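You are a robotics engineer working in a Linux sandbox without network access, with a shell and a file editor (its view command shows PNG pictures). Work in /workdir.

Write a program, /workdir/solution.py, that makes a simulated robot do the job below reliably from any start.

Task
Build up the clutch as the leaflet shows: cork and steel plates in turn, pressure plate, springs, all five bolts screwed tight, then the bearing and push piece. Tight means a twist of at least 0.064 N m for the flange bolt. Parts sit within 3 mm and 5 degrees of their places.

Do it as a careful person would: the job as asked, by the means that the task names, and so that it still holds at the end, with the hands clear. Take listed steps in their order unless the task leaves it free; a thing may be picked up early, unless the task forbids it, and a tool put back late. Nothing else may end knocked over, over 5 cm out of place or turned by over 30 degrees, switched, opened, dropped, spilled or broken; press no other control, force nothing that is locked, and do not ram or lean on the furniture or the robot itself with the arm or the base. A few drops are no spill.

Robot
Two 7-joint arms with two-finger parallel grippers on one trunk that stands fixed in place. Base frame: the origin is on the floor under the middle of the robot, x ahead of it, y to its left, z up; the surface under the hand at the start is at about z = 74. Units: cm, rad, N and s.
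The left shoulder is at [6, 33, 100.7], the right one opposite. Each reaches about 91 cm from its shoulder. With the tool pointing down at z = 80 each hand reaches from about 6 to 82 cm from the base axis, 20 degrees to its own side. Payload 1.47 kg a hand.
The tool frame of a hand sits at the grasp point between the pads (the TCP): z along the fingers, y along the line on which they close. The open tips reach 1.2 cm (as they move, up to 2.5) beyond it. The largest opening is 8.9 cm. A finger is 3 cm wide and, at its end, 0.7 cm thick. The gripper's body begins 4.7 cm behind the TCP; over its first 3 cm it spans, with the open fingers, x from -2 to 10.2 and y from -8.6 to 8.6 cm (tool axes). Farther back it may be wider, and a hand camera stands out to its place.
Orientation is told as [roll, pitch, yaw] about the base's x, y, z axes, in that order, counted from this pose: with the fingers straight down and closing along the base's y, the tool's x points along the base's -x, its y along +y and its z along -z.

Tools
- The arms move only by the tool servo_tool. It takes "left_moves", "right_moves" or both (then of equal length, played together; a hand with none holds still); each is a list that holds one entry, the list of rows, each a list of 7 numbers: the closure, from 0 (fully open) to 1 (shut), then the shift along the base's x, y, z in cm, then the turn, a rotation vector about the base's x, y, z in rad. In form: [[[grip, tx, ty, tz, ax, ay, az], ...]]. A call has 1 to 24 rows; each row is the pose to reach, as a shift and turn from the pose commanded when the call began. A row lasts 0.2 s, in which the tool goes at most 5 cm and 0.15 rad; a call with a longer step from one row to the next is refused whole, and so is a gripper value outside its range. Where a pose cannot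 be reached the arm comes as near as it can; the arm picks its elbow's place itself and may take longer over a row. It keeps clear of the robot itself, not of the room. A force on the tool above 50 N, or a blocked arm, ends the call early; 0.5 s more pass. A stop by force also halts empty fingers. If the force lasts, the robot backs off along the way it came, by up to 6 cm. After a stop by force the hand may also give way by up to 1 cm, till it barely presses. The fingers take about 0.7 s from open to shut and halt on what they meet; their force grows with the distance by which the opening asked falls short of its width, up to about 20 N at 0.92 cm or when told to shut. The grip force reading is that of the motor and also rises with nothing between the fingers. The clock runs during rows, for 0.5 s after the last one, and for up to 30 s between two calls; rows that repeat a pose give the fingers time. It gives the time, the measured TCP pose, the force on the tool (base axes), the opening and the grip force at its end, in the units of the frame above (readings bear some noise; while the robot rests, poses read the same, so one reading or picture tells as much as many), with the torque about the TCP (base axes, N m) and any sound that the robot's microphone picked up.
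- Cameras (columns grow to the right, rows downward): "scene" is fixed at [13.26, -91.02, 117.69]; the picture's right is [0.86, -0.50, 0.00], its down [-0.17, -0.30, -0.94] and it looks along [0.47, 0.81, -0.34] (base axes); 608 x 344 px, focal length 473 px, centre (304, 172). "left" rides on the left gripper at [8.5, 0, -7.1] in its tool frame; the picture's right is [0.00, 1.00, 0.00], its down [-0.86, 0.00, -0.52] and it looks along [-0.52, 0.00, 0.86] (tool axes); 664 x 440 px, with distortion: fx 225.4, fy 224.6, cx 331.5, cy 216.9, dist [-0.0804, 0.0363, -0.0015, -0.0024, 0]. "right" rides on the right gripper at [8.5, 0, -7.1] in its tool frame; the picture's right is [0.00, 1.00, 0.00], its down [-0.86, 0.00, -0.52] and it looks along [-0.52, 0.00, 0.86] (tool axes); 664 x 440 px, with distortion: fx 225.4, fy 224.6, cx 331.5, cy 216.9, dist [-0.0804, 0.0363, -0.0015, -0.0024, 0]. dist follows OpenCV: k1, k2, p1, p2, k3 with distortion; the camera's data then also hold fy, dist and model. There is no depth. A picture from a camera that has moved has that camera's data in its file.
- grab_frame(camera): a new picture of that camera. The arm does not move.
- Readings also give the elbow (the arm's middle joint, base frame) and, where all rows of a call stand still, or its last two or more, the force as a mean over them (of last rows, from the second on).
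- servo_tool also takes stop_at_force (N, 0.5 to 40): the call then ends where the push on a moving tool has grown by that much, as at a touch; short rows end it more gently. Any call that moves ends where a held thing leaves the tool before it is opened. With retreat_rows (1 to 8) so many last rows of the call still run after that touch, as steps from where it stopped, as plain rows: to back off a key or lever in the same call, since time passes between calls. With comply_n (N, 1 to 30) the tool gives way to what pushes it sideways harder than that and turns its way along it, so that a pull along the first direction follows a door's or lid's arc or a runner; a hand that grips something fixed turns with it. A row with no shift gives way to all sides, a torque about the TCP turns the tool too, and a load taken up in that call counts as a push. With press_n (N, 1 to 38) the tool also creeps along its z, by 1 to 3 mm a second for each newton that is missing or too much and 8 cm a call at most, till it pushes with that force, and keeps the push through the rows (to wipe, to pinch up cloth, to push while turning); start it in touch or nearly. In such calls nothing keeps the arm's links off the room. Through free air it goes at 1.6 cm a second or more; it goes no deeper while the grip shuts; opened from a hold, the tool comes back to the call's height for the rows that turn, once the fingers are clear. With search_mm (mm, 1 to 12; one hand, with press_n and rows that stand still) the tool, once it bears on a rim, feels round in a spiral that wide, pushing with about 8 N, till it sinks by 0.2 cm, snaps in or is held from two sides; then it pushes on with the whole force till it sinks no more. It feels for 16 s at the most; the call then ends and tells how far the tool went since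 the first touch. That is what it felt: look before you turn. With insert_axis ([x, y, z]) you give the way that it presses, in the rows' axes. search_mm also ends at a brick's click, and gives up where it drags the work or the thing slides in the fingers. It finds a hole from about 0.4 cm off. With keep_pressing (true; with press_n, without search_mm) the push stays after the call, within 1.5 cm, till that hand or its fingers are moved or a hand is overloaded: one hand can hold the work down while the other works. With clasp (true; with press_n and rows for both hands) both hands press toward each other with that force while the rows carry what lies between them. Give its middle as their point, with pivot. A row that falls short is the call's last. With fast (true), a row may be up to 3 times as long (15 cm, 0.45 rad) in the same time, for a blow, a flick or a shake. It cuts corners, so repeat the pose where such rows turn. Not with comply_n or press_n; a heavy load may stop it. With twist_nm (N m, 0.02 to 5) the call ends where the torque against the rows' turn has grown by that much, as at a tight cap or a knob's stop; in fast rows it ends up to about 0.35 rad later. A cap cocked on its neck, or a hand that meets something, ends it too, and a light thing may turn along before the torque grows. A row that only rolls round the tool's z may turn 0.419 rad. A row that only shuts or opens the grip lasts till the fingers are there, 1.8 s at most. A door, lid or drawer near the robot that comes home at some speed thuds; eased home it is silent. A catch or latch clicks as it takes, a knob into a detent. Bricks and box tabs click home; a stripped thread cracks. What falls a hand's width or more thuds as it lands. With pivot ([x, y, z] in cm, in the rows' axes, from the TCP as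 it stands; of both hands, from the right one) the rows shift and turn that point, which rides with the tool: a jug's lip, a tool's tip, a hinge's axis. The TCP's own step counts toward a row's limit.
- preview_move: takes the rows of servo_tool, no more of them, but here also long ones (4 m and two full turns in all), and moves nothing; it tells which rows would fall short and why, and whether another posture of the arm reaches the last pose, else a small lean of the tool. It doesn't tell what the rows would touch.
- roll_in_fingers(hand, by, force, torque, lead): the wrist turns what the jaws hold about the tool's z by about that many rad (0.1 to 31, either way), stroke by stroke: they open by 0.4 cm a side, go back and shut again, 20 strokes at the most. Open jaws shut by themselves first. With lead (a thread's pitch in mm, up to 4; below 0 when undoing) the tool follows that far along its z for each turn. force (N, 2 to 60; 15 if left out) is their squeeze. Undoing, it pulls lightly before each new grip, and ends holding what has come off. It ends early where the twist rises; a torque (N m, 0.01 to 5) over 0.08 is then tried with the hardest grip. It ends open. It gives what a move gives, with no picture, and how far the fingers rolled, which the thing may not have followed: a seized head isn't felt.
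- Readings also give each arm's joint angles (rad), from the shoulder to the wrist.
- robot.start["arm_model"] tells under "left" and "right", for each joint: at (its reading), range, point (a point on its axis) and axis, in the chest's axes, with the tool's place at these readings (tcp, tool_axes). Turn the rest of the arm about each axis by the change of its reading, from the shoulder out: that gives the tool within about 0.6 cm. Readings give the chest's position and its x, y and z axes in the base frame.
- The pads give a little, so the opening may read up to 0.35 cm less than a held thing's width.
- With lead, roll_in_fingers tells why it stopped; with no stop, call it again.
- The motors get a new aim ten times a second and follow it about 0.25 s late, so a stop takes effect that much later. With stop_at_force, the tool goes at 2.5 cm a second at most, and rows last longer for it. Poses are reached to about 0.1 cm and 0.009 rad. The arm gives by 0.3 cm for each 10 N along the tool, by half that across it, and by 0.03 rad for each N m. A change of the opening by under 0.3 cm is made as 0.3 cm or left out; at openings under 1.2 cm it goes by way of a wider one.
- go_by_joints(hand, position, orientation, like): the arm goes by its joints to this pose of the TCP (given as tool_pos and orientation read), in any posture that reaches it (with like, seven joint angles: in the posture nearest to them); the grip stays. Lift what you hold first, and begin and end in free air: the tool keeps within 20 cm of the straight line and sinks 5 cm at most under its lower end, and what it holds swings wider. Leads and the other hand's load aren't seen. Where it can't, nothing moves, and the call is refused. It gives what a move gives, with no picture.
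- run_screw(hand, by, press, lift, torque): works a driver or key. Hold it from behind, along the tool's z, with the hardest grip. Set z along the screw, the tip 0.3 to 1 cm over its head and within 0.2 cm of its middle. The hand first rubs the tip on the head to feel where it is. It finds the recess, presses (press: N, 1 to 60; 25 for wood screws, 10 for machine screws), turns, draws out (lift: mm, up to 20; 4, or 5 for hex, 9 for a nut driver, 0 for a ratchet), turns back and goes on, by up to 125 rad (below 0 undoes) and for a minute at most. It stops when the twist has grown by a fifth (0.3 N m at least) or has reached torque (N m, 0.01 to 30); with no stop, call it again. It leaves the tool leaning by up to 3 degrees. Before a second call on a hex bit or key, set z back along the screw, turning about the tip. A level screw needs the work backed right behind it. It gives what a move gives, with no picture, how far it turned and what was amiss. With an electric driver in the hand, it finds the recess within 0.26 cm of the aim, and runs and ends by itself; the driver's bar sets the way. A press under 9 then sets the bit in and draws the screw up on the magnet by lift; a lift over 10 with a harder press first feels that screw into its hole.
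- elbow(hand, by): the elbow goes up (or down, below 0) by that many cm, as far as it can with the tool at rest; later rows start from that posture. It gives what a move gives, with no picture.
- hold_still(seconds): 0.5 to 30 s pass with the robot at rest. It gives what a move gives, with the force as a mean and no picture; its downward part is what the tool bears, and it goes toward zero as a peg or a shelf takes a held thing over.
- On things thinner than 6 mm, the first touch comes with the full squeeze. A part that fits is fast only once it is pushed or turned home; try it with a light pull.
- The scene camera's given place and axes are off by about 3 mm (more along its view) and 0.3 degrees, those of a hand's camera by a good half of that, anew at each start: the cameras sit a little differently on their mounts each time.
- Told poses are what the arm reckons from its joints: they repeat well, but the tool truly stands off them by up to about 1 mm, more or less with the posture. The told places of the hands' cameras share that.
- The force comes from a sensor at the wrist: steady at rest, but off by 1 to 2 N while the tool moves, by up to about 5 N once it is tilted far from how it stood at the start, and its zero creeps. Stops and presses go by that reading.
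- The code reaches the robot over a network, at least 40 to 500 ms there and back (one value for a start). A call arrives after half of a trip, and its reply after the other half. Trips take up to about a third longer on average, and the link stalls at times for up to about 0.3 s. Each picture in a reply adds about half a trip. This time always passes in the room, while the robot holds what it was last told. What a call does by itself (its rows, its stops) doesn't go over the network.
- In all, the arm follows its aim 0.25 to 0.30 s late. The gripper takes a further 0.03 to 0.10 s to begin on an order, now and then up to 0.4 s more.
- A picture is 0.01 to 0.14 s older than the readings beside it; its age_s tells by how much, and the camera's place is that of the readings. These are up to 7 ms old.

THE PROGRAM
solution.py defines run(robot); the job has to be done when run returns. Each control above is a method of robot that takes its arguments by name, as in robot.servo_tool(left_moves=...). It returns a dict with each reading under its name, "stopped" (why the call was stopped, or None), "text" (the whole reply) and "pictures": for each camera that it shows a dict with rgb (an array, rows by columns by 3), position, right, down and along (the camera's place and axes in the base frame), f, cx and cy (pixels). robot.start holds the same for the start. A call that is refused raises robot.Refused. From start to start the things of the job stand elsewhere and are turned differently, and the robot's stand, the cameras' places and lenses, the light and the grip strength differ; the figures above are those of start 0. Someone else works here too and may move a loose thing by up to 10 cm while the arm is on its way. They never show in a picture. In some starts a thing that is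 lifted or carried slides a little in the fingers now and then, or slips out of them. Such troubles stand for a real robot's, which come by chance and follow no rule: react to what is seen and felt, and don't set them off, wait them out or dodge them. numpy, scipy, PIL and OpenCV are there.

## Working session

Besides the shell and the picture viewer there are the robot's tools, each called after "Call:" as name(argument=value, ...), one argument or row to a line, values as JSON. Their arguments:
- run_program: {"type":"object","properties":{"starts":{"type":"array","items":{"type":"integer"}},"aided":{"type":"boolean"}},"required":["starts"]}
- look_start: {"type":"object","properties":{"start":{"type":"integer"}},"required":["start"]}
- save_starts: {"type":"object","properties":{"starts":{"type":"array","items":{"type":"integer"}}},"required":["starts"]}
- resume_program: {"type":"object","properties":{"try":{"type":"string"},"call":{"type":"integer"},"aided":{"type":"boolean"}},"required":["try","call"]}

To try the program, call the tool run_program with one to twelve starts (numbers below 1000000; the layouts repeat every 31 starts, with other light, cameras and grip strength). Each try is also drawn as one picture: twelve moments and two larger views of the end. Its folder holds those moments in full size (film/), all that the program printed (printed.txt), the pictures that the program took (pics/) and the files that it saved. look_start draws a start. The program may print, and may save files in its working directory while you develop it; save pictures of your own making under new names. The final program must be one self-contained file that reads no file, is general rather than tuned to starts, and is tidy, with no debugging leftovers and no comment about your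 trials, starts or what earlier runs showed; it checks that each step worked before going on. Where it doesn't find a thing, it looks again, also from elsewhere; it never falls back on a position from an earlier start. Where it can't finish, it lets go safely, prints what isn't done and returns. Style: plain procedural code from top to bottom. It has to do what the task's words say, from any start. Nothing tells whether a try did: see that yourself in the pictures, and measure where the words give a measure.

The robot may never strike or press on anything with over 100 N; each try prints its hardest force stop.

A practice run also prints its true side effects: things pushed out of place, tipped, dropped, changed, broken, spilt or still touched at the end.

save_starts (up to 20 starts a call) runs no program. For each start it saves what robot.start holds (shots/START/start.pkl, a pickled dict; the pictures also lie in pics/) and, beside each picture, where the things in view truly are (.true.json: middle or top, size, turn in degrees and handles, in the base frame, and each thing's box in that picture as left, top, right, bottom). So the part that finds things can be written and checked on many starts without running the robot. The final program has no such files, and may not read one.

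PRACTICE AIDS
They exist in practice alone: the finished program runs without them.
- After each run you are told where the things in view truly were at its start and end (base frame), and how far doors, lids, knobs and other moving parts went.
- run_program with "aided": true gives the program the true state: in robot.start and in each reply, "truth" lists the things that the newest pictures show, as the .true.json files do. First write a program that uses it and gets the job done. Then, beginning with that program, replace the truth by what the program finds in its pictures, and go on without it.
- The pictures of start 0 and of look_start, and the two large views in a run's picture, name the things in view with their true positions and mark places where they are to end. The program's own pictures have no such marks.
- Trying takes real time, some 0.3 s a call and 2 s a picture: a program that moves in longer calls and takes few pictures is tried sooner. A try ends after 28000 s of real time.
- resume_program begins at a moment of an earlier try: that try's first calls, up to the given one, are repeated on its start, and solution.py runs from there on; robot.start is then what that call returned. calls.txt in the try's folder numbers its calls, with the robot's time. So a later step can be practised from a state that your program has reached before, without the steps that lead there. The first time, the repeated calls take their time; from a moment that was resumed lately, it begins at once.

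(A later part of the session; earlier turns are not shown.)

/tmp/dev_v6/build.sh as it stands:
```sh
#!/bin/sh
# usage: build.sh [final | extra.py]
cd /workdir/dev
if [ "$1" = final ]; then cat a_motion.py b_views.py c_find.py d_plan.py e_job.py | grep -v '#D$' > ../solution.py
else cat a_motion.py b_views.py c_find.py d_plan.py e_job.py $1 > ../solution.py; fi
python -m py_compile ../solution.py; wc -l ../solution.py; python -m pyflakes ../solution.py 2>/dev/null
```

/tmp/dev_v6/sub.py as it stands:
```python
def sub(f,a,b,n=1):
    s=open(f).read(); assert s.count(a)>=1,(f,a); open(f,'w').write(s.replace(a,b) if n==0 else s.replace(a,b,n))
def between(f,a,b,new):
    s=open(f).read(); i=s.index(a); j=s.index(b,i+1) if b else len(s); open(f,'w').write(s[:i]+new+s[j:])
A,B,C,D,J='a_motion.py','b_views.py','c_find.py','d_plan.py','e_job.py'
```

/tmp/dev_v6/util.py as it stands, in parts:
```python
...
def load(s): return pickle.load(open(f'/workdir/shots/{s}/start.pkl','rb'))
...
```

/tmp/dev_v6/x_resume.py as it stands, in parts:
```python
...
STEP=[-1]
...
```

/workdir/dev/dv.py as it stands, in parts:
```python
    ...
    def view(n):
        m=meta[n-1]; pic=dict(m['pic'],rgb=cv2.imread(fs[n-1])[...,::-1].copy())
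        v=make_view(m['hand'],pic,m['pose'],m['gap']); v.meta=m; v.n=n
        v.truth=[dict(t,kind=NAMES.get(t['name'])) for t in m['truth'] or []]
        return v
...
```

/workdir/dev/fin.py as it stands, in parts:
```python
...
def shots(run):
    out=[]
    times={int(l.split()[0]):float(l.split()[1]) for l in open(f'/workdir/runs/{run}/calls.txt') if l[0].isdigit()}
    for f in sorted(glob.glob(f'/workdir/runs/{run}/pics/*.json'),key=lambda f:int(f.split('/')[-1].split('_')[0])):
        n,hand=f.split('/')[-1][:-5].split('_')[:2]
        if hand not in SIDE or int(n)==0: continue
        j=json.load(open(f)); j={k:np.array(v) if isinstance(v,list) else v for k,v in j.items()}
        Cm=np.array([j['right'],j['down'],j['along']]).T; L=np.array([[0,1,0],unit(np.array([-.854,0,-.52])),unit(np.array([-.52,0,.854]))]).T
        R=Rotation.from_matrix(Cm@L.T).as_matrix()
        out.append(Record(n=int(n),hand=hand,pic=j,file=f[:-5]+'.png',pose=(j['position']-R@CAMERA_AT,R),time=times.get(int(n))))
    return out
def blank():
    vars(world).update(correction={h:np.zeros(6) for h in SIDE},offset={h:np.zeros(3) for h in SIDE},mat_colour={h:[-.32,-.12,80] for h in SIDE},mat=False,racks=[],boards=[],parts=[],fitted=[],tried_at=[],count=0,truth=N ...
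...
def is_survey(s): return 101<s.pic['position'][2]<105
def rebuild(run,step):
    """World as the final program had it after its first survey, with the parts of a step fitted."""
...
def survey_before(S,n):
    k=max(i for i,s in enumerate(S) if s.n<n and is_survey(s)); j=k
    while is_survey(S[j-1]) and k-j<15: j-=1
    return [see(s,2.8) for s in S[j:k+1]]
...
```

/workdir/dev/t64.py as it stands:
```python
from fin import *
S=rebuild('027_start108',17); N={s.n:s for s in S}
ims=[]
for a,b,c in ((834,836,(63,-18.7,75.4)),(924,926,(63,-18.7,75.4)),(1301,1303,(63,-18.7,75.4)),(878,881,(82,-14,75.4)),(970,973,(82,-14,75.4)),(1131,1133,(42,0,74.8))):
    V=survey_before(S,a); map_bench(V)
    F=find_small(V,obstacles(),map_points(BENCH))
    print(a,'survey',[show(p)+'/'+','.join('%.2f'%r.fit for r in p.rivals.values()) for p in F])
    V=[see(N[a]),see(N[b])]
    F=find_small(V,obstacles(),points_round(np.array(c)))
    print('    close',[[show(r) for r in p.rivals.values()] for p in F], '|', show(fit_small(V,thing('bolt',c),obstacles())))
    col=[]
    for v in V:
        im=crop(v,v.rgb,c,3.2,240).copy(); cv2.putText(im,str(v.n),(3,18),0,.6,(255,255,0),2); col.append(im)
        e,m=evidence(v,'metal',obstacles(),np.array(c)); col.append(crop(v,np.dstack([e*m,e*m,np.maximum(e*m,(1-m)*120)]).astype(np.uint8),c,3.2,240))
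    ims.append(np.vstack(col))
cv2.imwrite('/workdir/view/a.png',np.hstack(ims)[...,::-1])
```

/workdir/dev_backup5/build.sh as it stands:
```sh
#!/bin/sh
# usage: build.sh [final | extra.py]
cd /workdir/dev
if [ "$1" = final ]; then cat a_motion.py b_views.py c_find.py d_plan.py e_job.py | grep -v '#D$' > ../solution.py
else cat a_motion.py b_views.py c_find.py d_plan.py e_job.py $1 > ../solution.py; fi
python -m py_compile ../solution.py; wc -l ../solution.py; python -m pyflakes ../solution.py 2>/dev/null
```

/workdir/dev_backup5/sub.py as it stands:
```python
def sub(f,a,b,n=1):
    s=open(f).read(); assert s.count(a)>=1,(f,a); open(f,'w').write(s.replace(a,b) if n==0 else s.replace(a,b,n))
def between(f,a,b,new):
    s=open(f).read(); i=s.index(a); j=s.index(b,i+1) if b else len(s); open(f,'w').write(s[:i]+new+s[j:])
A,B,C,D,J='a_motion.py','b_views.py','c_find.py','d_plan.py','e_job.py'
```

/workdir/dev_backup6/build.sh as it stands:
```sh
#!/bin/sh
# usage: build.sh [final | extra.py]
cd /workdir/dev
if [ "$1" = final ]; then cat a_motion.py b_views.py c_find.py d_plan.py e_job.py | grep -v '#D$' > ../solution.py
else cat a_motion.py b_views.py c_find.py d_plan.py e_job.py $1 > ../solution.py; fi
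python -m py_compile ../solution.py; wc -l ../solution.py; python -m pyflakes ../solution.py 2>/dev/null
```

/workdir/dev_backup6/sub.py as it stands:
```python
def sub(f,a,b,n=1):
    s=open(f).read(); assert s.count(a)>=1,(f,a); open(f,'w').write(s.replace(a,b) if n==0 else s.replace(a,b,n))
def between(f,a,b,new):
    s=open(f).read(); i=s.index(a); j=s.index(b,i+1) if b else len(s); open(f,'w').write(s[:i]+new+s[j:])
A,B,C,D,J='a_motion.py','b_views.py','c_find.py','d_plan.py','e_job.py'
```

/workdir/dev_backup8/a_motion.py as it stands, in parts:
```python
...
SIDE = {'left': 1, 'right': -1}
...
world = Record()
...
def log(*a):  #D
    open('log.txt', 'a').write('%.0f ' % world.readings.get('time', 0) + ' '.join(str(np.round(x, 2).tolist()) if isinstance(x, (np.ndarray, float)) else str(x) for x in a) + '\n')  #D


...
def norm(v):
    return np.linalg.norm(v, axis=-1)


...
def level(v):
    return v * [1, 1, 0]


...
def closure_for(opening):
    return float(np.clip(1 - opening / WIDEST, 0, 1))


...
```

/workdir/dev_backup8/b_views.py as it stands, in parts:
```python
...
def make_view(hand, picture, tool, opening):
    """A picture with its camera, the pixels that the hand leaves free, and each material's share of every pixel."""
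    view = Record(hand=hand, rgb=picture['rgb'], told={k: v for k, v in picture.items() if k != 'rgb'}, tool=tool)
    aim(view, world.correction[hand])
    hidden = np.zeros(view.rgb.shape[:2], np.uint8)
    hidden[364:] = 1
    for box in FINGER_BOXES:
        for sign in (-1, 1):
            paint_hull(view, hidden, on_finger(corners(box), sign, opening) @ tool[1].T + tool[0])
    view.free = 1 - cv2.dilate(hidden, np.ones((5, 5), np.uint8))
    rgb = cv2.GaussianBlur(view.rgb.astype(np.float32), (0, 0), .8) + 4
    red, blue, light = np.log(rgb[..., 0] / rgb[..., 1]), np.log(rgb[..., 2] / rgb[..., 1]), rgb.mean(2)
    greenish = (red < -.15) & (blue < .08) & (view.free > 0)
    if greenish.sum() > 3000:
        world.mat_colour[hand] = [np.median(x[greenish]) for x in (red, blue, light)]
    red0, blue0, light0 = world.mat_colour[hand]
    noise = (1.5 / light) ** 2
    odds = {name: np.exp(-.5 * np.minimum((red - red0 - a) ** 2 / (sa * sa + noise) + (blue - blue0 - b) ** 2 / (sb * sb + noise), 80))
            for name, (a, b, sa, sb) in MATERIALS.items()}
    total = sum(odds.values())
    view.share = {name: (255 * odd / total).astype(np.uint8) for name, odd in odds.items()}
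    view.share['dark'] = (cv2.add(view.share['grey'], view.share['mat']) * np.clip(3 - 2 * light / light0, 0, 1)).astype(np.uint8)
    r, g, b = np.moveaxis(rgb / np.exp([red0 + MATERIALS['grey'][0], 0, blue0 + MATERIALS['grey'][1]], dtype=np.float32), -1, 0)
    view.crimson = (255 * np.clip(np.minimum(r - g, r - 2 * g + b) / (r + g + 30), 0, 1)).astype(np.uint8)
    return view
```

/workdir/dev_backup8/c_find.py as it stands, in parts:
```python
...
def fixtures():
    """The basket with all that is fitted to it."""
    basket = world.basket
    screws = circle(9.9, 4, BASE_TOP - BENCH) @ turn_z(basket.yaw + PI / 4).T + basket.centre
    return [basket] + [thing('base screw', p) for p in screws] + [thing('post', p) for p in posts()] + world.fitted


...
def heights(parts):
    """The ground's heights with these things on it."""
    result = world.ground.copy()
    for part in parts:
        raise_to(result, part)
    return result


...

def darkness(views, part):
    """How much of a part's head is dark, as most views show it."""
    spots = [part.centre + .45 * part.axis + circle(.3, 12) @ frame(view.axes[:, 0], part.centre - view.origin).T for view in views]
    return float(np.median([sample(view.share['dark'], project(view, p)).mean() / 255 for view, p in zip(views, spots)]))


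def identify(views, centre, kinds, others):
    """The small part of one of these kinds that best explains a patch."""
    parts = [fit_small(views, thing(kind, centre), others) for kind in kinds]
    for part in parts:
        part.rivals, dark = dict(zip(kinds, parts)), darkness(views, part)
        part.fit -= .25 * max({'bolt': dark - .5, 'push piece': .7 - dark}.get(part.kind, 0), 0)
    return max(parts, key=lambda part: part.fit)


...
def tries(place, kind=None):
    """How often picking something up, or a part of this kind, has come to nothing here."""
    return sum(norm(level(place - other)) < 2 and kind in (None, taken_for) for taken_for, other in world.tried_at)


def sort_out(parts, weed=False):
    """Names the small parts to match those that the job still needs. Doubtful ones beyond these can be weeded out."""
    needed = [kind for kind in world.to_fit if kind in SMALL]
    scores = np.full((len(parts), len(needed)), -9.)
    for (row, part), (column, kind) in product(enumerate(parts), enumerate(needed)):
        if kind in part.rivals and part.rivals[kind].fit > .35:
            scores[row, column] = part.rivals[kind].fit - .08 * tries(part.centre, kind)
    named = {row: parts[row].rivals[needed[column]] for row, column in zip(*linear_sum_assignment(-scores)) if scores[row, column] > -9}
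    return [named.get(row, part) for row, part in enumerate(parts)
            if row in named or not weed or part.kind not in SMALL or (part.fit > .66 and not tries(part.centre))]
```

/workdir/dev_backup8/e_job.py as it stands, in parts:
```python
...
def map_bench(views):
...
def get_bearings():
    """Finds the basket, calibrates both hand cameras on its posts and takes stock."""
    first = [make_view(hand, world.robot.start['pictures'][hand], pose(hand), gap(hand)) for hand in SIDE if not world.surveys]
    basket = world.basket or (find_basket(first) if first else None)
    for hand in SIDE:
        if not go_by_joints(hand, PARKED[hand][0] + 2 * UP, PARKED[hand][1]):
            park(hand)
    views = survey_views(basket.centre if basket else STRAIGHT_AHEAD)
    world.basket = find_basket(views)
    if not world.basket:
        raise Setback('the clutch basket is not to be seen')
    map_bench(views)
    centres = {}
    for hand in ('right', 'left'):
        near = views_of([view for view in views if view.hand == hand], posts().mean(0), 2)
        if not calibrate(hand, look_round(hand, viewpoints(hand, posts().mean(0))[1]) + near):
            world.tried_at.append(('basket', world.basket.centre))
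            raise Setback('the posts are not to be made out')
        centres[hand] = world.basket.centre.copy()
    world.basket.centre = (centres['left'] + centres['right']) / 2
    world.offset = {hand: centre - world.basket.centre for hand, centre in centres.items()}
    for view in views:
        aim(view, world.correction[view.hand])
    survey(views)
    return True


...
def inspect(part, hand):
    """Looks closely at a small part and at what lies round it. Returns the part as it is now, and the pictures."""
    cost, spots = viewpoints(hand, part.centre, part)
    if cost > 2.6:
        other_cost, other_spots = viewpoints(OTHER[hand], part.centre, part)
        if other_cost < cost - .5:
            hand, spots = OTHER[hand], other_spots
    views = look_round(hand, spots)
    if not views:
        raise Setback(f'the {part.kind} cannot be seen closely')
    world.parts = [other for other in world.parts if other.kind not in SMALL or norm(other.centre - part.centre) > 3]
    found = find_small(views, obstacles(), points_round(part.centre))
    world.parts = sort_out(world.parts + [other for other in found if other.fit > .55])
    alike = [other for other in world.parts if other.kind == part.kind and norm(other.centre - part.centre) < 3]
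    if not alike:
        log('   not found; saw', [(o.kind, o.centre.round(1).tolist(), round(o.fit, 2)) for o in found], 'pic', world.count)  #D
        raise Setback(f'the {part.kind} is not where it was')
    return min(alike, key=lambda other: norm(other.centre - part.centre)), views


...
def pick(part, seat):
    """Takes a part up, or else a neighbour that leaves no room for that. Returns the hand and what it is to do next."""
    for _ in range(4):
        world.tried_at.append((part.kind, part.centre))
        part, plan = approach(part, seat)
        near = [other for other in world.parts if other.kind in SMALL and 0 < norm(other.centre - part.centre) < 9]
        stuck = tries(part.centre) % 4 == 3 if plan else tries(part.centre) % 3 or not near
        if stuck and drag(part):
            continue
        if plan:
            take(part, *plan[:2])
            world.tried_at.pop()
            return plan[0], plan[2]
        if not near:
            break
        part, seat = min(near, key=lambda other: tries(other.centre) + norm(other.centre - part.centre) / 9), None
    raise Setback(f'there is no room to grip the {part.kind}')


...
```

```bash
cd /workdir/dev; export OMP_NUM_THREADS=1; grep -n "'dark'\|darkness\|tried_at" *.py | grep -v "^t[0-9]\|^x_\|^dv\|^fin" | cut -c1-170; cat bench.py; python - <<'E'
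from sub import *
sub(B,"""    view.share['dark'] = (cv2.add(view.share['grey'], view.share['mat']) * np.clip(3 - 2 * light / light0, 0, 1)).astype(np.uint8)
""","""    dark = cv2.add(view.share['grey'], view.share['mat']) * np.clip(3 - 2 * light / light0, 0, 1)
    view.share['blued'] = (dark / 3 + 170 * np.clip((blue - blue0 - .095) / .08, 0, 1)).astype(np.uint8)
""")
sub(C,'''def darkness(views, part):
    """How much of a part's head is dark, as most views show it."""''','''def bluing(views, part):
    """How much a part's head looks like blued steel rather than bright, as most views show it."""''')
sub(C,"view.share['dark']","view.share['blued']")
sub(C,"""        part.rivals, dark = dict(zip(kinds, parts)), darkness(views, part)
        part.fit -= .25 * max({'bolt': dark - .5, 'push piece': .7 - dark}.get(part.kind, 0), 0)
""","""        part.rivals, blued = dict(zip(kinds, parts)), bluing(views, part)
        part.fit -= .3 * max({'bolt': blued - .42, 'push piece': .58 - blued}.get(part.kind, 0), 0)
""")
sub(C,'''    """How often picking something up, or a part of this kind, has come to nothing here."""
    return sum(norm(level(place - other)) < 2 and kind in (None, taken_for) for taken_for, other in world.tried_at)
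''','''    """How often picking something up has come to nothing here; with a kind, how often it was not clearly of that kind."""
    return sum(norm(level(place - other)) < 2 and kind in (None, doubted) for doubted, other in world.tried_at)
''')
sub(C,"part.rivals[kind].fit - .08 * tries(part.centre, kind)","part.rivals[kind].fit - .06 * tries(part.centre, kind) - .02 * tries(part.centre)")
sub(J,"""    if not alike:
        log('   not found;""","""    seen = min(alike, key=lambda other: norm(other.centre - part.centre), default=None)
    if not seen or seen.fit < max([.72] + [rival.fit + .12 for rival in seen.rivals.values() if rival is not seen]):
        world.tried_at[-1] = (part.kind, part.centre)
    if not seen:
        log('   not found;""")
sub(J,"    return min(alike, key=lambda other: norm(other.centre - part.centre)), views\n","    return seen, views\n")
sub(J,"        world.tried_at.append((part.kind, part.centre))\n","        world.tried_at.append((None, part.centre))\n")
sub(J,"world.tried_at.append(('basket', world.basket.centre))","world.tried_at.append((None, world.basket.centre))")
E
python t64.py | grep -v calib | cut -c1-330 | grep -o "close.*\|^[0-9]* survey\|'\(pus\|bol\)\[ *[468][12]\.[^']*'" | tr '\n' ' ' | sed 's/ \([0-9]* survey\)/\n\1/g'
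```

```text
b_views.py:74:    view.share['dark'] = (cv2.add(view.share['grey'], view.share['mat']) * np.clip(3 - 2 * light / light0, 0, 1)).astype(np.uint8)
c_find.py:623:def darkness(views, part):
c_find.py:626:    return float(np.median([sample(view.share['dark'], project(view, p)).mean() / 255 for view, p in zip(views, spots)]))
c_find.py:633:        part.rivals, dark = dict(zip(kinds, parts)), darkness(views, part)
c_find.py:662:    return sum(norm(level(place - other)) < 2 and kind in (None, taken_for) for taken_for, other in world.tried_at)
e_job.py:88:            world.tried_at.append(('basket', world.basket.centre))
e_job.py:227:        world.tried_at.append((part.kind, part.centre))
e_job.py:235:            world.tried_at.pop()
e_job.py:619:        parts=[], fitted=[], failed_grips=[], tried_at=[], surveys=0, stale=True, placed=False, dropped=False,
p1.py:91:    return sum(norm(level(place - other)) < 2 for other in world.tried_at)
p1.py:212:sub(B,"view.share['dark'] = (view.share['grey'] * np.clip","view.share['dark'] = (cv2.add(view.share['grey'], view.share['mat']) * np.clip")
p1.py:225:        part.dark = tint(views, part, 'dark', .3)
p1.py:227:        part.rivals, part.dark = dict(zip(kinds, parts)), tint(views, part, 'dark', .3)
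"""bench.py PATTERN [per-run] : survey benchmark"""
from sv import *
import sys, multiprocessing as mp
quiet(); cv2.setNumThreads(1)
def one(x):
    r,s,g=x; V,T=load_survey(r,s,g); t0=time.time(); survey(V); dt=time.time()-t0
    P=[p for p in world.parts if p.kind in SMALL]; out=[]; used=set()
    T=[t for t in T if not (norm(level(np.array(t['centre'])-world.basket.centre))<3.2 and t['centre'][2]>80)]
    for t in T:
        d=[norm(p.centre-t['centre']) for p in P]+[9]; k=int(np.argmin(d))
        if d[k]>1.3: out.append('MISS %s%s'%(t['kind'][:3],t['centre'])); continue
        p=P[k]; used.add(k); tilt=np.degrees(np.arccos(p.axis[2])); tt=t['tilt'] if p.kind in HEADED else min(t['tilt'],180-t['tilt'])
        if p.kind!=t['kind']: out.append('KIND %s%s'%(t['kind'][:3],t['centre']))
        elif p.kind=='bearing' or d[k]>.5 or abs(tilt-tt)>20 or p.fit<.55: out.append('%s e%.2f t%d/%d f%.2f'%(p.kind[:3],d[k],tilt,tt,p.fit))
    for kind in SMALL:
        Q=sorted([p for p in P if p.kind==kind],key=lambda p:-p.fit); n=world.to_fit.count(kind)
        out+=['XTRA %s%s %.2f'%(kind[:3],(p.centre-level(world.basket.centre)).round(0).astype(int).tolist(),p.fit) for p in Q[n:]]
        out+=['low %s%s %.2f'%(kind[:3],(p.centre-level(world.basket.centre)).round(0).astype(int).tolist(),p.fit) for p in Q[:n] if p.fit<.55]
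        if len(Q)<n: out.append('SHORT %s'%kind)
    return '%s/%d/%d %.0fs '%(r[1:3]+r[9:].rjust(3,'_'),s,g[0],dt)+' | '.join(out).replace(', ',' ')
if __name__=='__main__':
    S=surveys(sys.argv[1]); per=int(sys.argv[2]) if len(sys.argv)>2 else 99; X=[]
    for r in sorted({x[0] for x in S}):
        L=[x for x in S if x[0]==r]; X+=[L[k] for k in sorted(set(np.linspace(0,len(L)-1,min(per,len(L))).round().astype(int)))]
    with mp.Pool(2) as pool:
        for line in pool.imap(one,X): print(line,flush=True)
834 survey 'pus[ 81.9 -13.8  75.4] t0 f0.75/0.60,0.75' close [['bea[ 62.9 -18.1  75.6] t89 f0.23', 'bol[ 62.9 -18.5  75.5] t106 f0.65', 'pus[ 62.9 -18.5  75.5] t89 f0.58']] | bol[ 62.9 -18.5  75.5] t106 f0.64
924 survey 'pus[ 81.9 -13.6  75.4] t0 f0.77/0.63,0.77' 'bol[ 62.9 -18.5  75.6] t107 f0.63/0.63,0.53' close [['bea[ 62.9 -18.4  75.5] t89 f0.26', 'bol[ 62.9 -18.6  75.5] t83 f0.71', 'pus[ 62.9 -18.6  75.5] t88 f0.59']] | bol[ 62.9 -18.6  75.5] t83 f0.71
1301 survey 'pus[42.3 -0.1 74.9] t88 f0.73/0.50,0.73' 'bol[ 62.9 -18.6  75.6] t108 f0.63/0.63,0.52' close [['bea[ 62.8 -18.4  75.5] t89 f0.28', 'bol[ 62.9 -18.5  75.5] t86 f0.75', 'pus[ 62.9 -18.6  75.5] t90 f0.60']] | bol[ 62.9 -18.5  75.5] t85 f0.74
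878 survey 'pus[ 81.9 -13.6  75.4] t0 f0.72/0.63,0.72' 'bol[ 62.9 -18.6  75.5] t107 f0.64/0.64,0.52' close [['bea[ 81.9 -13.7  75.9] t0 f0.05', 'bol[ 81.9 -13.7  76.4] t179 f0.61', 'pus[ 81.9 -13.7  75.4] t0 f0.74']] | bol[ 81.9 -13.7  76.4] t179 f0.75
970 survey 'pus[ 81.8 -13.6  75.4] t0 f0.76/0.62,0.76' 'bol[ 62.9 -18.5  75.5] t105 f0.62/0.62,0.50' close [['bea[ 81.9 -13.7  75.9] t0 f0.04', 'bol[ 81.9 -13.7  76.3] t178 f0.63', 'pus[ 81.9 -13.7  75.4] t0 f0.75']] | bol[ 81.9 -13.7  76.3] t178 f0.75
1131 survey 'pus[42.1 -0.3 75. ] t89 f0.74/0.50,0.74' close [['bea[42.  -0.1 75. ] t89 f0.26', 'bol[42.1 -0.2 74.9] t106 f0.52', 'pus[42.2 -0.3 74.8] t89 f0.80']] | bol[42.1 -0.2 74.9] t107 f0.70 
```

Call:
save_starts(
  starts=[100],
)

```text
shots/100: start.pkl, pics/000_scene.true.json, pics/000_right.true.json, pics/000_left.true.json
```

```bash
cd /workdir/dev; sed -n '935,945p;984,1003p;1045,1075p' ../runs/027_start100/calls.txt | tr '\n' ';'
```

```text
935 2160.7 s servo_tool;936 2161.0 s grab_frame;937 2163.2 s servo_tool;938 2163.5 s grab_frame;939 2165.5 s servo_tool;940 2165.8 s grab_frame;941 2167.7 s servo_tool;942 2168.0 s grab_frame;943 2170.2 s servo_tool;944 2170.5 s grab_frame;945 2172.1 s servo_tool;984 2247.9 s servo_tool;985 2249.7 s servo_tool;986 2250.7 s servo_tool;987 2253.6 s servo_tool;988 2256.0 s servo_tool;989 2258.4 s servo_tool;990 2260.3 s servo_tool;991 2260.6 s grab_frame;992 2264.4 s servo_tool;993 2266.4 s servo_tool;994 2266.7 s grab_frame;995 2271.8 s servo_tool;996 2275.4 s servo_tool;997 2276.6 s servo_tool;998 2276.9 s grab_frame;999 2279.1 s servo_tool;1000 2280.9 s servo_tool;1001 2282.5 s servo_tool;1002 2284.4 s servo_tool;1003 2285.6 s servo_tool;1045 2344.9 s servo_tool;1046 2345.2 s grab_frame;1047 2348.8 s servo_tool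;1048 2349.1 s grab_frame;1049 2361.4 s servo_tool;1050 2364.9 s go_by_joints;1051 2366.5 s servo_tool;1052 2366.8 s grab_frame;1053 2369.0 s servo_tool;1054 2370.1 s servo_tool;1055 2370.4 s grab_frame;1056 2372.1 s servo_tool;1057 2376.7 s servo_tool;1058 2377.0 s grab_frame;1059 2378.5 s servo_tool;1060 2383.2 s go_by_joints;1061 2384.4 s servo_tool;1062 2384.7 s grab_frame;1063 2386.5 s servo_tool;1064 2386.8 s grab_frame;1065 2388.9 s servo_tool;1066 2389.2 s grab_frame;1067 2392.2 s servo_tool;1068 2392.5 s grab_frame;1069 2394.7 s servo_tool;1070 2396.9 s go_by_joints;1071 2398.1 s servo_tool;1072 2398.4 s grab_frame;1073 2400.2 s servo_tool;1074 2400.5 s grab_frame;1075 2404.0 s servo_tool;
```

```bash
cd /workdir/dev; export OMP_NUM_THREADS=1; python - <<'E'
import re
s=open('fin.py').read()
s=s.replace("""    return out
def blank""","""    grabs=[l.split() for l in open(f'/workdir/runs/{run}/calls.txt') if 'grab_frame' in l]
    assert len(grabs)==len(out),(len(grabs),len(out))
    for s,g in zip(out,grabs): s.call,s.time=int(g[0]),float(g[1])
    return out
def blank""")
open('fin.py','w').write(s)
E
cat > mkres2.py <<'E'
"""usage: mkres2.py RUN STEP PIC LAST [extra] -> resume solution for a run of the final build, from before picture PIC"""
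from fin import *
import sys,base64
run,step,pic,last=sys.argv[1],*map(int,sys.argv[2:5])
S=rebuild(run,step); st=pickle.load(open('/workdir/shots/%s/start.pkl'%run.split('start')[1],'rb'))
V=survey_before(S,pic); map_bench(V)
state={k:v for k,v in vars(world).items() if k not in ('robot','readings','meta','count','results','truth')}
state.update(arms=st['arm_model'],chest=np.array(st['chest position']),stale=True,closure=dict.fromkeys(SIDE,closure_for(2.8)))
raw=zlib.compress(pickle.dumps(state))
print('call',[s.call-1 for s in S if s.n==pic])
open('x_resume.py','w').write((open(sys.argv[5]).read() if len(sys.argv)>5 else '')+f'''
import base64
STATE=pickle.loads(zlib.decompress(base64.b64decode({base64.b64encode(raw)!r})))
_run0,_attempt0=run,attempt
LIMIT=9000
def get_bearings():
    vars(world).update(STATE); world.seat_terrain=heights(fixtures())
    return True
def attempt(kind,seat):
    if 20-len(world.to_fit)>{last}: raise SystemExit
    return _attempt0(kind,seat)
def run(robot):
    robot.start.setdefault('arm_model',STATE['arms'])
    try: _run0(robot)
    except SystemExit: pass
''')
os.system('./build.sh x_resume.py')
E
python - <<'E'
from fin import *
S=shots('027_start100')
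print([(s.n,s.call,s.time) for s in S if 890<s.n<1070 and not is_survey(s)])
E
python mkres2.py 027_start100 17 941 17
```

```text
[(896, 832, 1868.3), (898, 834, 1871.3), (939, 874, 2059.2), (941, 876, 2061.7), (987, 921, 2135.7), (990, 924, 2141.8), (994, 928, 2148.3), (1047, 980, 2236.4), (1050, 983, 2243.3), (1058, 991, 2260.6), (1061, 994, 2266.7), (1065, 998, 2276.9)]
1994 ../solution.py
calibrate right [-0.04  0.05  0.29] [-0.06  0.5  -0.  ] [56.49  0.02 74.  ] 0.03 0.42 4
calibrate left [ 0.1   0.08 -0.07] [0.05 0.05 0.08] [56.48  0.05 74.  ] 0.05 0.25 4
call [875]
```

Call:
resume_program(
  try="027_start100",
  call=875,
  aided=true,
)

```text
start 100: the program ran to its end; ended at 3099 s after 531 calls; force stops 0; side effects: none; picture: runs/029_start100/film.png
truly, at the start (base frame, cm): cork friction plate middle [48.9, 21.6, 75.5], turned -92.0 degrees; steel clutch plate middle [47.4, -20.4, 75.5], turned -79.0 degrees; cork friction plate middle [49.5, 37.6, 75.5], turned -66.0 degrees; steel clutch plate middle [47.3, -36.4, 75.5], turned -57.0 degrees; cork friction plate middle [71.5, 19.0, 75.5], turned -38.0 degrees; steel clutch plate middle [66.0, -36.2, 75.5], turned -31.0 degrees; cork friction plate middle [71.5, 35.0, 75.5], turned -12.0 degrees; pressure plate middle [71.5, -19.0, 75.6], turned -73.0 degrees; clutch spring middle [79.2, 24.8, 75.6], turned 110.0 degrees; clutch spring middle [65.3, 27.8, 74.7], turned -96.0 degrees; clutch spring middle [50.7, 12.9, 74.7], turned 177.0 degrees; clutch spring middle [42.6, -26.8, 75.6], turned 162.0 degrees; clutch spring middle [47.4, -21.9, 75.2], turned 89.0 degrees; release bearing middle [77.0, -6.2, 75.9], turned 114.0 degrees; push piece middle [59.2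, -9.3, 75.2], turned -172.0 degrees; flange bolt middle [69.0, 8.0, 75.5], turned -90.0 degrees
truly, at the end (base frame, cm): cork friction plate middle [56.5, 0.0, 78.6], turned -135.0 degrees; cork friction plate middle [56.5, 0.0, 79.5], turned -90.0 degrees; cork friction plate middle [56.5, 0.0, 78.1], turned -45.0 degrees; cork friction plate middle [56.5, 0.0, 79.1], turned 45.0 degrees; pressure plate middle [56.5, 0.0, 80.7], turned -18.0 degrees; clutch spring middle [59.3, 0.0, 80.9], turned -29.0 degrees; clutch spring middle [57.4, 2.7, 80.9], turned -168.0 degrees; clutch spring middle [57.4, -2.7, 80.9], turned 37.0 degrees; release bearing middle [77.0, -6.2, 75.9], turned 114.0 degrees; push piece middle [59.2, -9.3, 75.2], turned -172.0 degrees; flange bolt middle [57.4, 2.7, 82.7], turned 112.0 degrees; flange bolt middle [57.4, -2.7, 82.7], turned 173.0 degrees; flange bolt middle [59.3, 0.0, 82.7], turned 114.0 degrees; flange bolt middle [54.2, -1.7, 82.7], turned 11.0 degrees; flange bolt middle [54.2, 1.7, 82.7], turned -110.0 degrees; parts board middle [73.0, 0.0, 75.0], turned -90.0 degrees
Setback: the grip on the bolt failed
Setback: the grip on the bolt failed
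Setback: the grip on the bolt failed
Setback: there is no room to grip the bolt
Setback: the grip on the bolt failed
Setback: the grip on the bolt failed
```

```bash
cd /workdir/dev; cp ../dev_backup8/solution.py ../solution.py; cut -c1-200 ../runs/029_start100/log.txt | grep -v "last view\|stopped"; ls -la --time-style=full-iso ../runs/029_start100 ../runs/029_start100/pics | head -20
```

```text
2061 == STEP 17 bolt
2086    contorted right [1.32, -1.04, -0.87, 2.6, -0.38, 0.98, -0.71] [0.29, -0.51, -0.0, 2.74, 0.71, 0.83, -1.68]
2104    contorted left [1.66, 0.27, -1.35, 2.31, -0.15, 0.06, 0.56] [0.27, 0.16, -0.01, 2.2, -1.3, 0.18, 1.5]
2114 SURVEY pic 16 bea[77, -6] bol[66, 5] pus[59, -9] MISSING []
2114 TRY bolt [66.24, 4.61, 74.98] 0
2126    contorted left [0.99, -0.91, -0.82, 2.71, -0.15, 0.9, -1.09] [0.11, -0.55, -0.0, 2.75, 0.68, 0.95, -1.79]
2137  seen bolt [66.21, 4.53, 74.97] tilt 108 yaw 0 fit 0.78 pic 18 
2147  hover bolt [66.22, 4.54, 74.99] tilt 107 yaw 0 fit 0.78 pic 19 
2147  grip left rough lean 0.20 cost 4.2 open 3.2 rise 0.54 [65.84, 4.41, 77.69]
2157  shut short 0.0 gap 0.0 of 1.9 [0.24, -0.05, 0.45] [1.0, -0.2, 5.9]
2160 SETBACK the grip on the bolt failed
2170    contorted left [-0.73, -0.88, 0.85, 2.76, 0.55, 0.63, 0.26] [0.05, -0.53, 0.0, 2.81, -0.67, 0.51, 1.18]
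2182    contorted left [1.46, 0.42, -1.09, 2.11, 0.07, 0.15, 0.48] [0.38, 0.3, -0.01, 2.02, -1.18, 0.27, 1.44]
2209    contorted right [1.44, 0.33, -1.14, 2.22, 0.2, 0.07, 0.24] [0.23, 0.23, -0.01, 2.13, -1.23, 0.15, 1.39]
2219 SURVEY pic 35 bea[77, -6] bol[66, 5] pus[59, -9] MISSING []
2219 TRY bolt [66.34, 4.58, 74.89] 1
2233    contorted right [0.96, -1.09, -0.71, 2.69, -0.18, 1.11, -0.97] [0.07, -0.69, -0.0, 2.84, 0.65, 1.02, -1.8]
2238    contorted left [0.63, -0.94, -0.7, 2.45, -0.56, 1.51, -1.34] [-0.38, -0.64, 0.0, 2.59, -0.0, 1.18, -1.92]
2250  seen bolt [66.29, 4.53, 74.94] tilt 108 yaw 0 fit 0.80 pic 37 
2254  hover bolt [66.28, 4.53, 74.97] tilt 109 yaw 0 fit 0.76 pic 38 
2254  grip left rough lean 0.20 cost 4.3 open 3.2 rise 0.56 [65.9, 4.39, 77.69]
2262  shut short 0.0 gap 0.0 of 1.9 [0.17, -0.08, 0.45] [0.7, 0.8, 6.0]
2264 SETBACK the grip on the bolt failed
2281    contorted left [1.31, 0.37, -1.02, 2.15, 0.25, 0.09, 0.2] [0.24, 0.29, -0.01, 2.06, -1.2, 0.16, 1.36]
2302    contorted right [-0.65, -0.7, 0.74, 2.73, 0.25, 0.52, 0.47] [0.01, -0.45, 0.0, 2.75, -0.71, 0.47, 1.2]
2313    contorted right [1.33, 0.43, -0.99, 2.06, 0.06, 0.16, 0.45] [0.36, 0.34, -0.01, 1.98, -1.14, 0.26, 1.38]
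2322 SURVEY pic 54 bea[77, -6] bol[66, 4] pus[59, -9] MISSING []
2322 TRY bolt [66.24, 4.42, 74.97] 2
2337    contorted left [0.57, -0.9, -0.68, 2.45, -0.52, 1.47, -1.38] [-0.39, -0.63, -0.0, 2.59, 0.0, 1.18, -1.92]
2349  seen bolt [66.25, 4.41, 74.94] tilt 107 yaw 0 fit 0.79 pic 56 
2358  hover bolt [66.25, 4.42, 74.93] tilt 106 yaw 0 fit 0.80 pic 57 
2358  drag left [66.06, 4.24, 78.3] lean 0.00 [0.0, 2.0, 0.0]
2372   dragged [-0.03, 1.98, -0.14]
2382  seen bolt [66.18, 5.22, 74.94] tilt 72 yaw 0 fit 0.79 pic 59 
2387  hover bolt [66.18, 5.2, 74.95] tilt 71 yaw 0 fit 0.80 pic 60 
2387  grip left rough lean 0.40 cost 4.6 open 3.2 rise 0.56 [66.15, 5.06, 77.89]
2394  shut short 0.0 gap 0.0 of 1.9 [-0.01, -0.2, 0.22] [0.5, -1.7, 6.5]
2397 SETBACK the grip on the bolt failed
2403    contorted left [0.26, -0.92, -0.8, 2.64, -0.07, 1.36, -1.74] [-0.68, -0.57, -0.0, 2.7, 0.45, 1.36, -2.36]
2426    contorted left [1.32, -1.15, -0.88, 2.62, -0.45, 1.06, -0.67] [0.24, -0.56, -0.0, 2.77, 0.69, 0.89, -1.71]
2431    contorted right [0.55, -0.89, -0.67, 2.45, -0.51, 1.47, -1.39] [-0.39, -0.63, -0.0, 2.59, 0.0, 1.19, -1.92]
2451    contorted right [-0.83, -0.02, 0.78, 2.38, 0.87, 0.05, -0.9] [-0.01, 0.1, 0.01, 2.3, 1.42, -0.01, -1.42]
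2464 SURVEY pic 76 bea[77, -6] bol[66, 6] pus[59, -9] MISSING []
2464 TRY bolt [66.21, 6.04, 74.92] 4
2476    contorted right [1.06, -0.97, -0.74, 2.64, -0.16, 1.01, -0.95] [0.18, -0.57, -0.0, 2.77, 0.68, 0.92, -1.74]
2490  seen bolt [66.23, 6.02, 75.01] tilt 106 yaw 0 fit 0.80 pic 78 
2495  hover bolt [66.2, 6.03, 75.07] tilt 107 yaw 0 fit 0.74 pic 79 
2495 SETBACK there is no room to grip the bolt
2513    contorted left [1.35, 0.48, -1.02, 2.04, 0.32, 0.16, 0.24] [0.33, 0.35, -0.01, 1.96, -1.13, 0.25, 1.37]
2525    contorted left [1.14, -0.93, -0.75, 2.62, -0.17, 0.95, -0.9] [0.27, -0.53, -0.0, 2.75, 0.71, 0.86, -1.69]
2550    contorted right [1.17, 0.35, -0.9, 2.1, 0.01, 0.11, 0.4] [0.26, 0.32, -0.01, 2.02, -1.13, 0.18, 1.31]
2560 SURVEY pic 95 bea[77, -6] bol[66, 6] pus[59, -9] MISSING []
2560 TRY bolt [66.24, 6.06, 74.89] 5
2580  seen bolt [66.2, 6.01, 74.94] tilt 106 yaw 0 fit 0.80 pic 97 
2584  hover bolt [66.17, 6.02, 75.04] tilt 107 yaw 0 fit 0.72 pic 98 
2584  grip left rough lean 0.20 cost 4.1 open 3.2 rise 0.49 [65.79, 5.92, 77.69]
2590  shut short 0.0 gap 0.0 of 1.9 [0.19, -0.03, 0.51] [-0.2, 1.4, 6.9]
2593 SETBACK the grip on the bolt failed
2611    contorted left [1.53, 0.3, -1.23, 2.26, 0.07, 0.07, 0.35] [0.23, 0.2, -0.01, 2.16, -1.27, 0.16, 1.43]
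2622    contorted left [0.95, -0.85, -0.75, 2.57, -0.05, 1.03, -1.14] [0.07, -0.47, -0.0, 2.69, 0.67, 0.96, -1.84]
2628    contorted right [0.55, -0.88, -0.66, 2.45, -0.5, 1.47, -1.4] [-0.39, -0.63, 0.0, 2.59, -0.0, 1.18, -1.93]
2638    contorted right [-0.78, -1.01, 0.91, 2.78, 0.69, 0.71, 0.17] [0.05, -0.58, 0.0, 2.85, -0.68, 0.52, 1.19]
2649    contorted right [1.55, 0.42, -1.16, 2.15, 0.1, 0.15, 0.46] [0.38, 0.26, -0.01, 2.07, -1.21, 0.27, 1.48]
2659 SURVEY pic 114 bea[77, -6] bol[66, 6] pus[59, -9] MISSING []
2659 TRY bolt [66.1, 5.78, 74.87] 6
2670    contorted right [1.13, -0.78, -0.73, 2.57, -0.04, 0.89, -0.99] [0.31, -0.43, -0.0, 2.68, 0.73, 0.81, -1.68]
2683  seen bolt [66.11, 5.75, 74.91] tilt 108 yaw 0 fit 0.81 pic 116 
2683  drag left [66.33, 5.62, 78.27] lean 0.00 [0.0, 2.0, 0.0]
2699   dragged [0.02, 2.03, -0.13]
2710  seen bolt [66.15, 5.75, 74.97] tilt 107 yaw 0 fit 0.80 pic 118 
2714  hover bolt [66.14, 5.76, 74.99] tilt 108 yaw 0 fit 0.74 pic 119 
2719  hover bolt [66.16, 5.74, 74.96] tilt 108 yaw 0 fit 0.76 pic 120 
2725  hover bolt [66.15, 5.75, 74.99] tilt 109 yaw 0 fit 0.73 pic 121 
2725  grip left rough lean 0.20 cost 4.2 open 3.2 rise 0.54 [65.76, 5.66, 77.69]
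2732  shut short 0.0 gap 0.0 of 1.9 [0.23, -0.05, 0.51] [-0.3, 0.7, 2.0]
2736 SETBACK the grip on the bolt failed
2760    contorted left [1.44, -1.09, -0.94, 2.56, -0.49, 1.0, -0.62] [0.31, -0.46, -0.0, 2.71, 0.72, 0.82, -1.67]
2788    contorted right [1.54, 0.26, -1.25, 2.29, -0.11, 0.06, 0.5] [0.24, 0.19, -0.01, 2.18, -1.29, 0.16, 1.46]
2797 SURVEY pic 137 bea[77, -6] bol[66, 7] pus[59, -9] MISSING []
2797 TRY bolt [66.1, 6.67, 74.93] 5
2808    contorted right [0.99, -0.9, -0.77, 2.58, -0.1, 1.03, -1.08] [0.08, -0.49, -0.0, 2.71, 0.68, 0.96, -1.83]
2821  seen bolt [66.12, 7.02, 74.79] tilt 52 yaw 0 fit 0.80 pic 139 
2829  hover bolt [66.12, 7.01, 74.8] tilt 52 yaw 0 fit 0.81 pic 140 
2829  grip left rough lean 0.00 cost 2.7 open 3.6 rise 0.17 [65.32, 6.89, 77.36]
2835  shut short 0.0 gap 1.24 of 2.3 [0.19, 0.37, 0.25] [1.4, 3.1, 4.3]
2852  set down bolt [42.02, -0.03, 74.9] [0.03, 1.0, -0.07]
2852 TRY bolt [42.02, -0.03, 74.9] 0
2858  seen bolt [41.9, -0.47, 74.9] tilt 108 yaw 0 fit 0.82 pic 142 
2866  hover bolt [41.89, -0.47, 74.91] tilt 107 yaw 0 fit 0.84 pic 143 
2866  grip right pass lean 0.00 cost 0.0 open 1.9 rise 0.00 [41.78, -2.42, 77.23]
2873  shut short 0.0 gap 0.55 of 0.6 [0.02, -0.01, -0.05] [0.4, -0.1, -1.7]
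2888  pass short 0.0 [0.04, 0.02, -0.02] gap 1.2 [-0.3, -0.4, 0.7]
2893    contorted right [-0.82, -0.54, 0.89, 2.44, 1.36, 1.47, -2.07] [0.27, -0.17, -0.0, 2.53, 1.24, 0.96, -2.17]
2900   expected bolt [46.95, 0.09, 86.45] tilt 0 yaw 140 fit 1.00 pic 144 
2900   measured bolt [46.88, 0.15, 86.46] tilt 4 yaw 140 fit 0.69 pic 144 
2903   posts [4] [0.0, 0.0, 0.0]
2903  seat left [57.62, -2.9, 86.05] entry 86.5 lean 0.08 q7 0.0
2910   rim 0.17
2916   feel [-0.05, 0.01] depth 0.09 [0.5, 0.1, 1.0]
2922   feel [0.12, 0.03] depth 0.02 [0.7, -0.4, 1.6]
2929   feel [-0.11, -0.03] depth 0.36 [-0.6, 0.4, 4.1]
2936   top bolt [-0.01, -0.0, 0.46]
3004   rolled ['fingers rolled: 18.85'] [0.0, -0.04, -0.21] 1.88
3014   top bolt [-0.05, -0.05, 0.17]
3090   rolled ['fingers rolled: 17.977'] [0.03, -0.02, -0.25] 1.88
3097   top bolt [0.02, 0.02, -0.13]
3099 == STEP 18 bearing
../runs/029_start100:
total 2048
drwxr-xr-x   4 agent agent    4096 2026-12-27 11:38:56.450385096 +0000 .
drwxr-xr-x 110 agent agent    4096 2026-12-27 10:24:13.422170779 +0000 ..
-rw-r--r--   1 agent agent   33684 1970-01-01 00:00:00.000000000 +0000 calls.txt
drwxr-xr-x   2 agent agent    4096 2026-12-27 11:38:56.398385093 +0000 film
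-rw-r--r--   1 agent agent 1389373 1970-01-01 00:00:00.000000000 +0000 film.png
-rw-r--r--   1 agent agent    9410 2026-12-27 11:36:16.009901759 +0000 log.txt
-rw-r--r--   1 agent agent  437622 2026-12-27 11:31:20.562363302 +0000 meta.pkl
drwxr-xr-x   2 agent agent   12288 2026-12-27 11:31:20.539961295 +0000 pics
-rw-r--r--   1 agent agent     228 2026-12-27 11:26:11.891703064 +0000 printed.txt
-rw-r--r--   1 agent agent  128322 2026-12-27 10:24:13.432118706 +0000 solution.py
-rw-r--r--   1 agent agent   27065 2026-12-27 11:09:27.362300522 +0000 state_17.pkl
-rw-r--r--   1 agent agent   26773 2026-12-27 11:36:16.022377426 +0000 state_18.pkl

../runs/029_start100/pics:
total 58816
drwxr-xr-x 2 agent agent  12288 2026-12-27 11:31:20.539961295 +0000 .
drwxr-xr-x 4 agent agent   4096 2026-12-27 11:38:56.450385096 +0000 ..
-rw-r--r-- 1 agent agent    277 1970-01-01 00:00:00.000000000 +0000 1003_left.json
```

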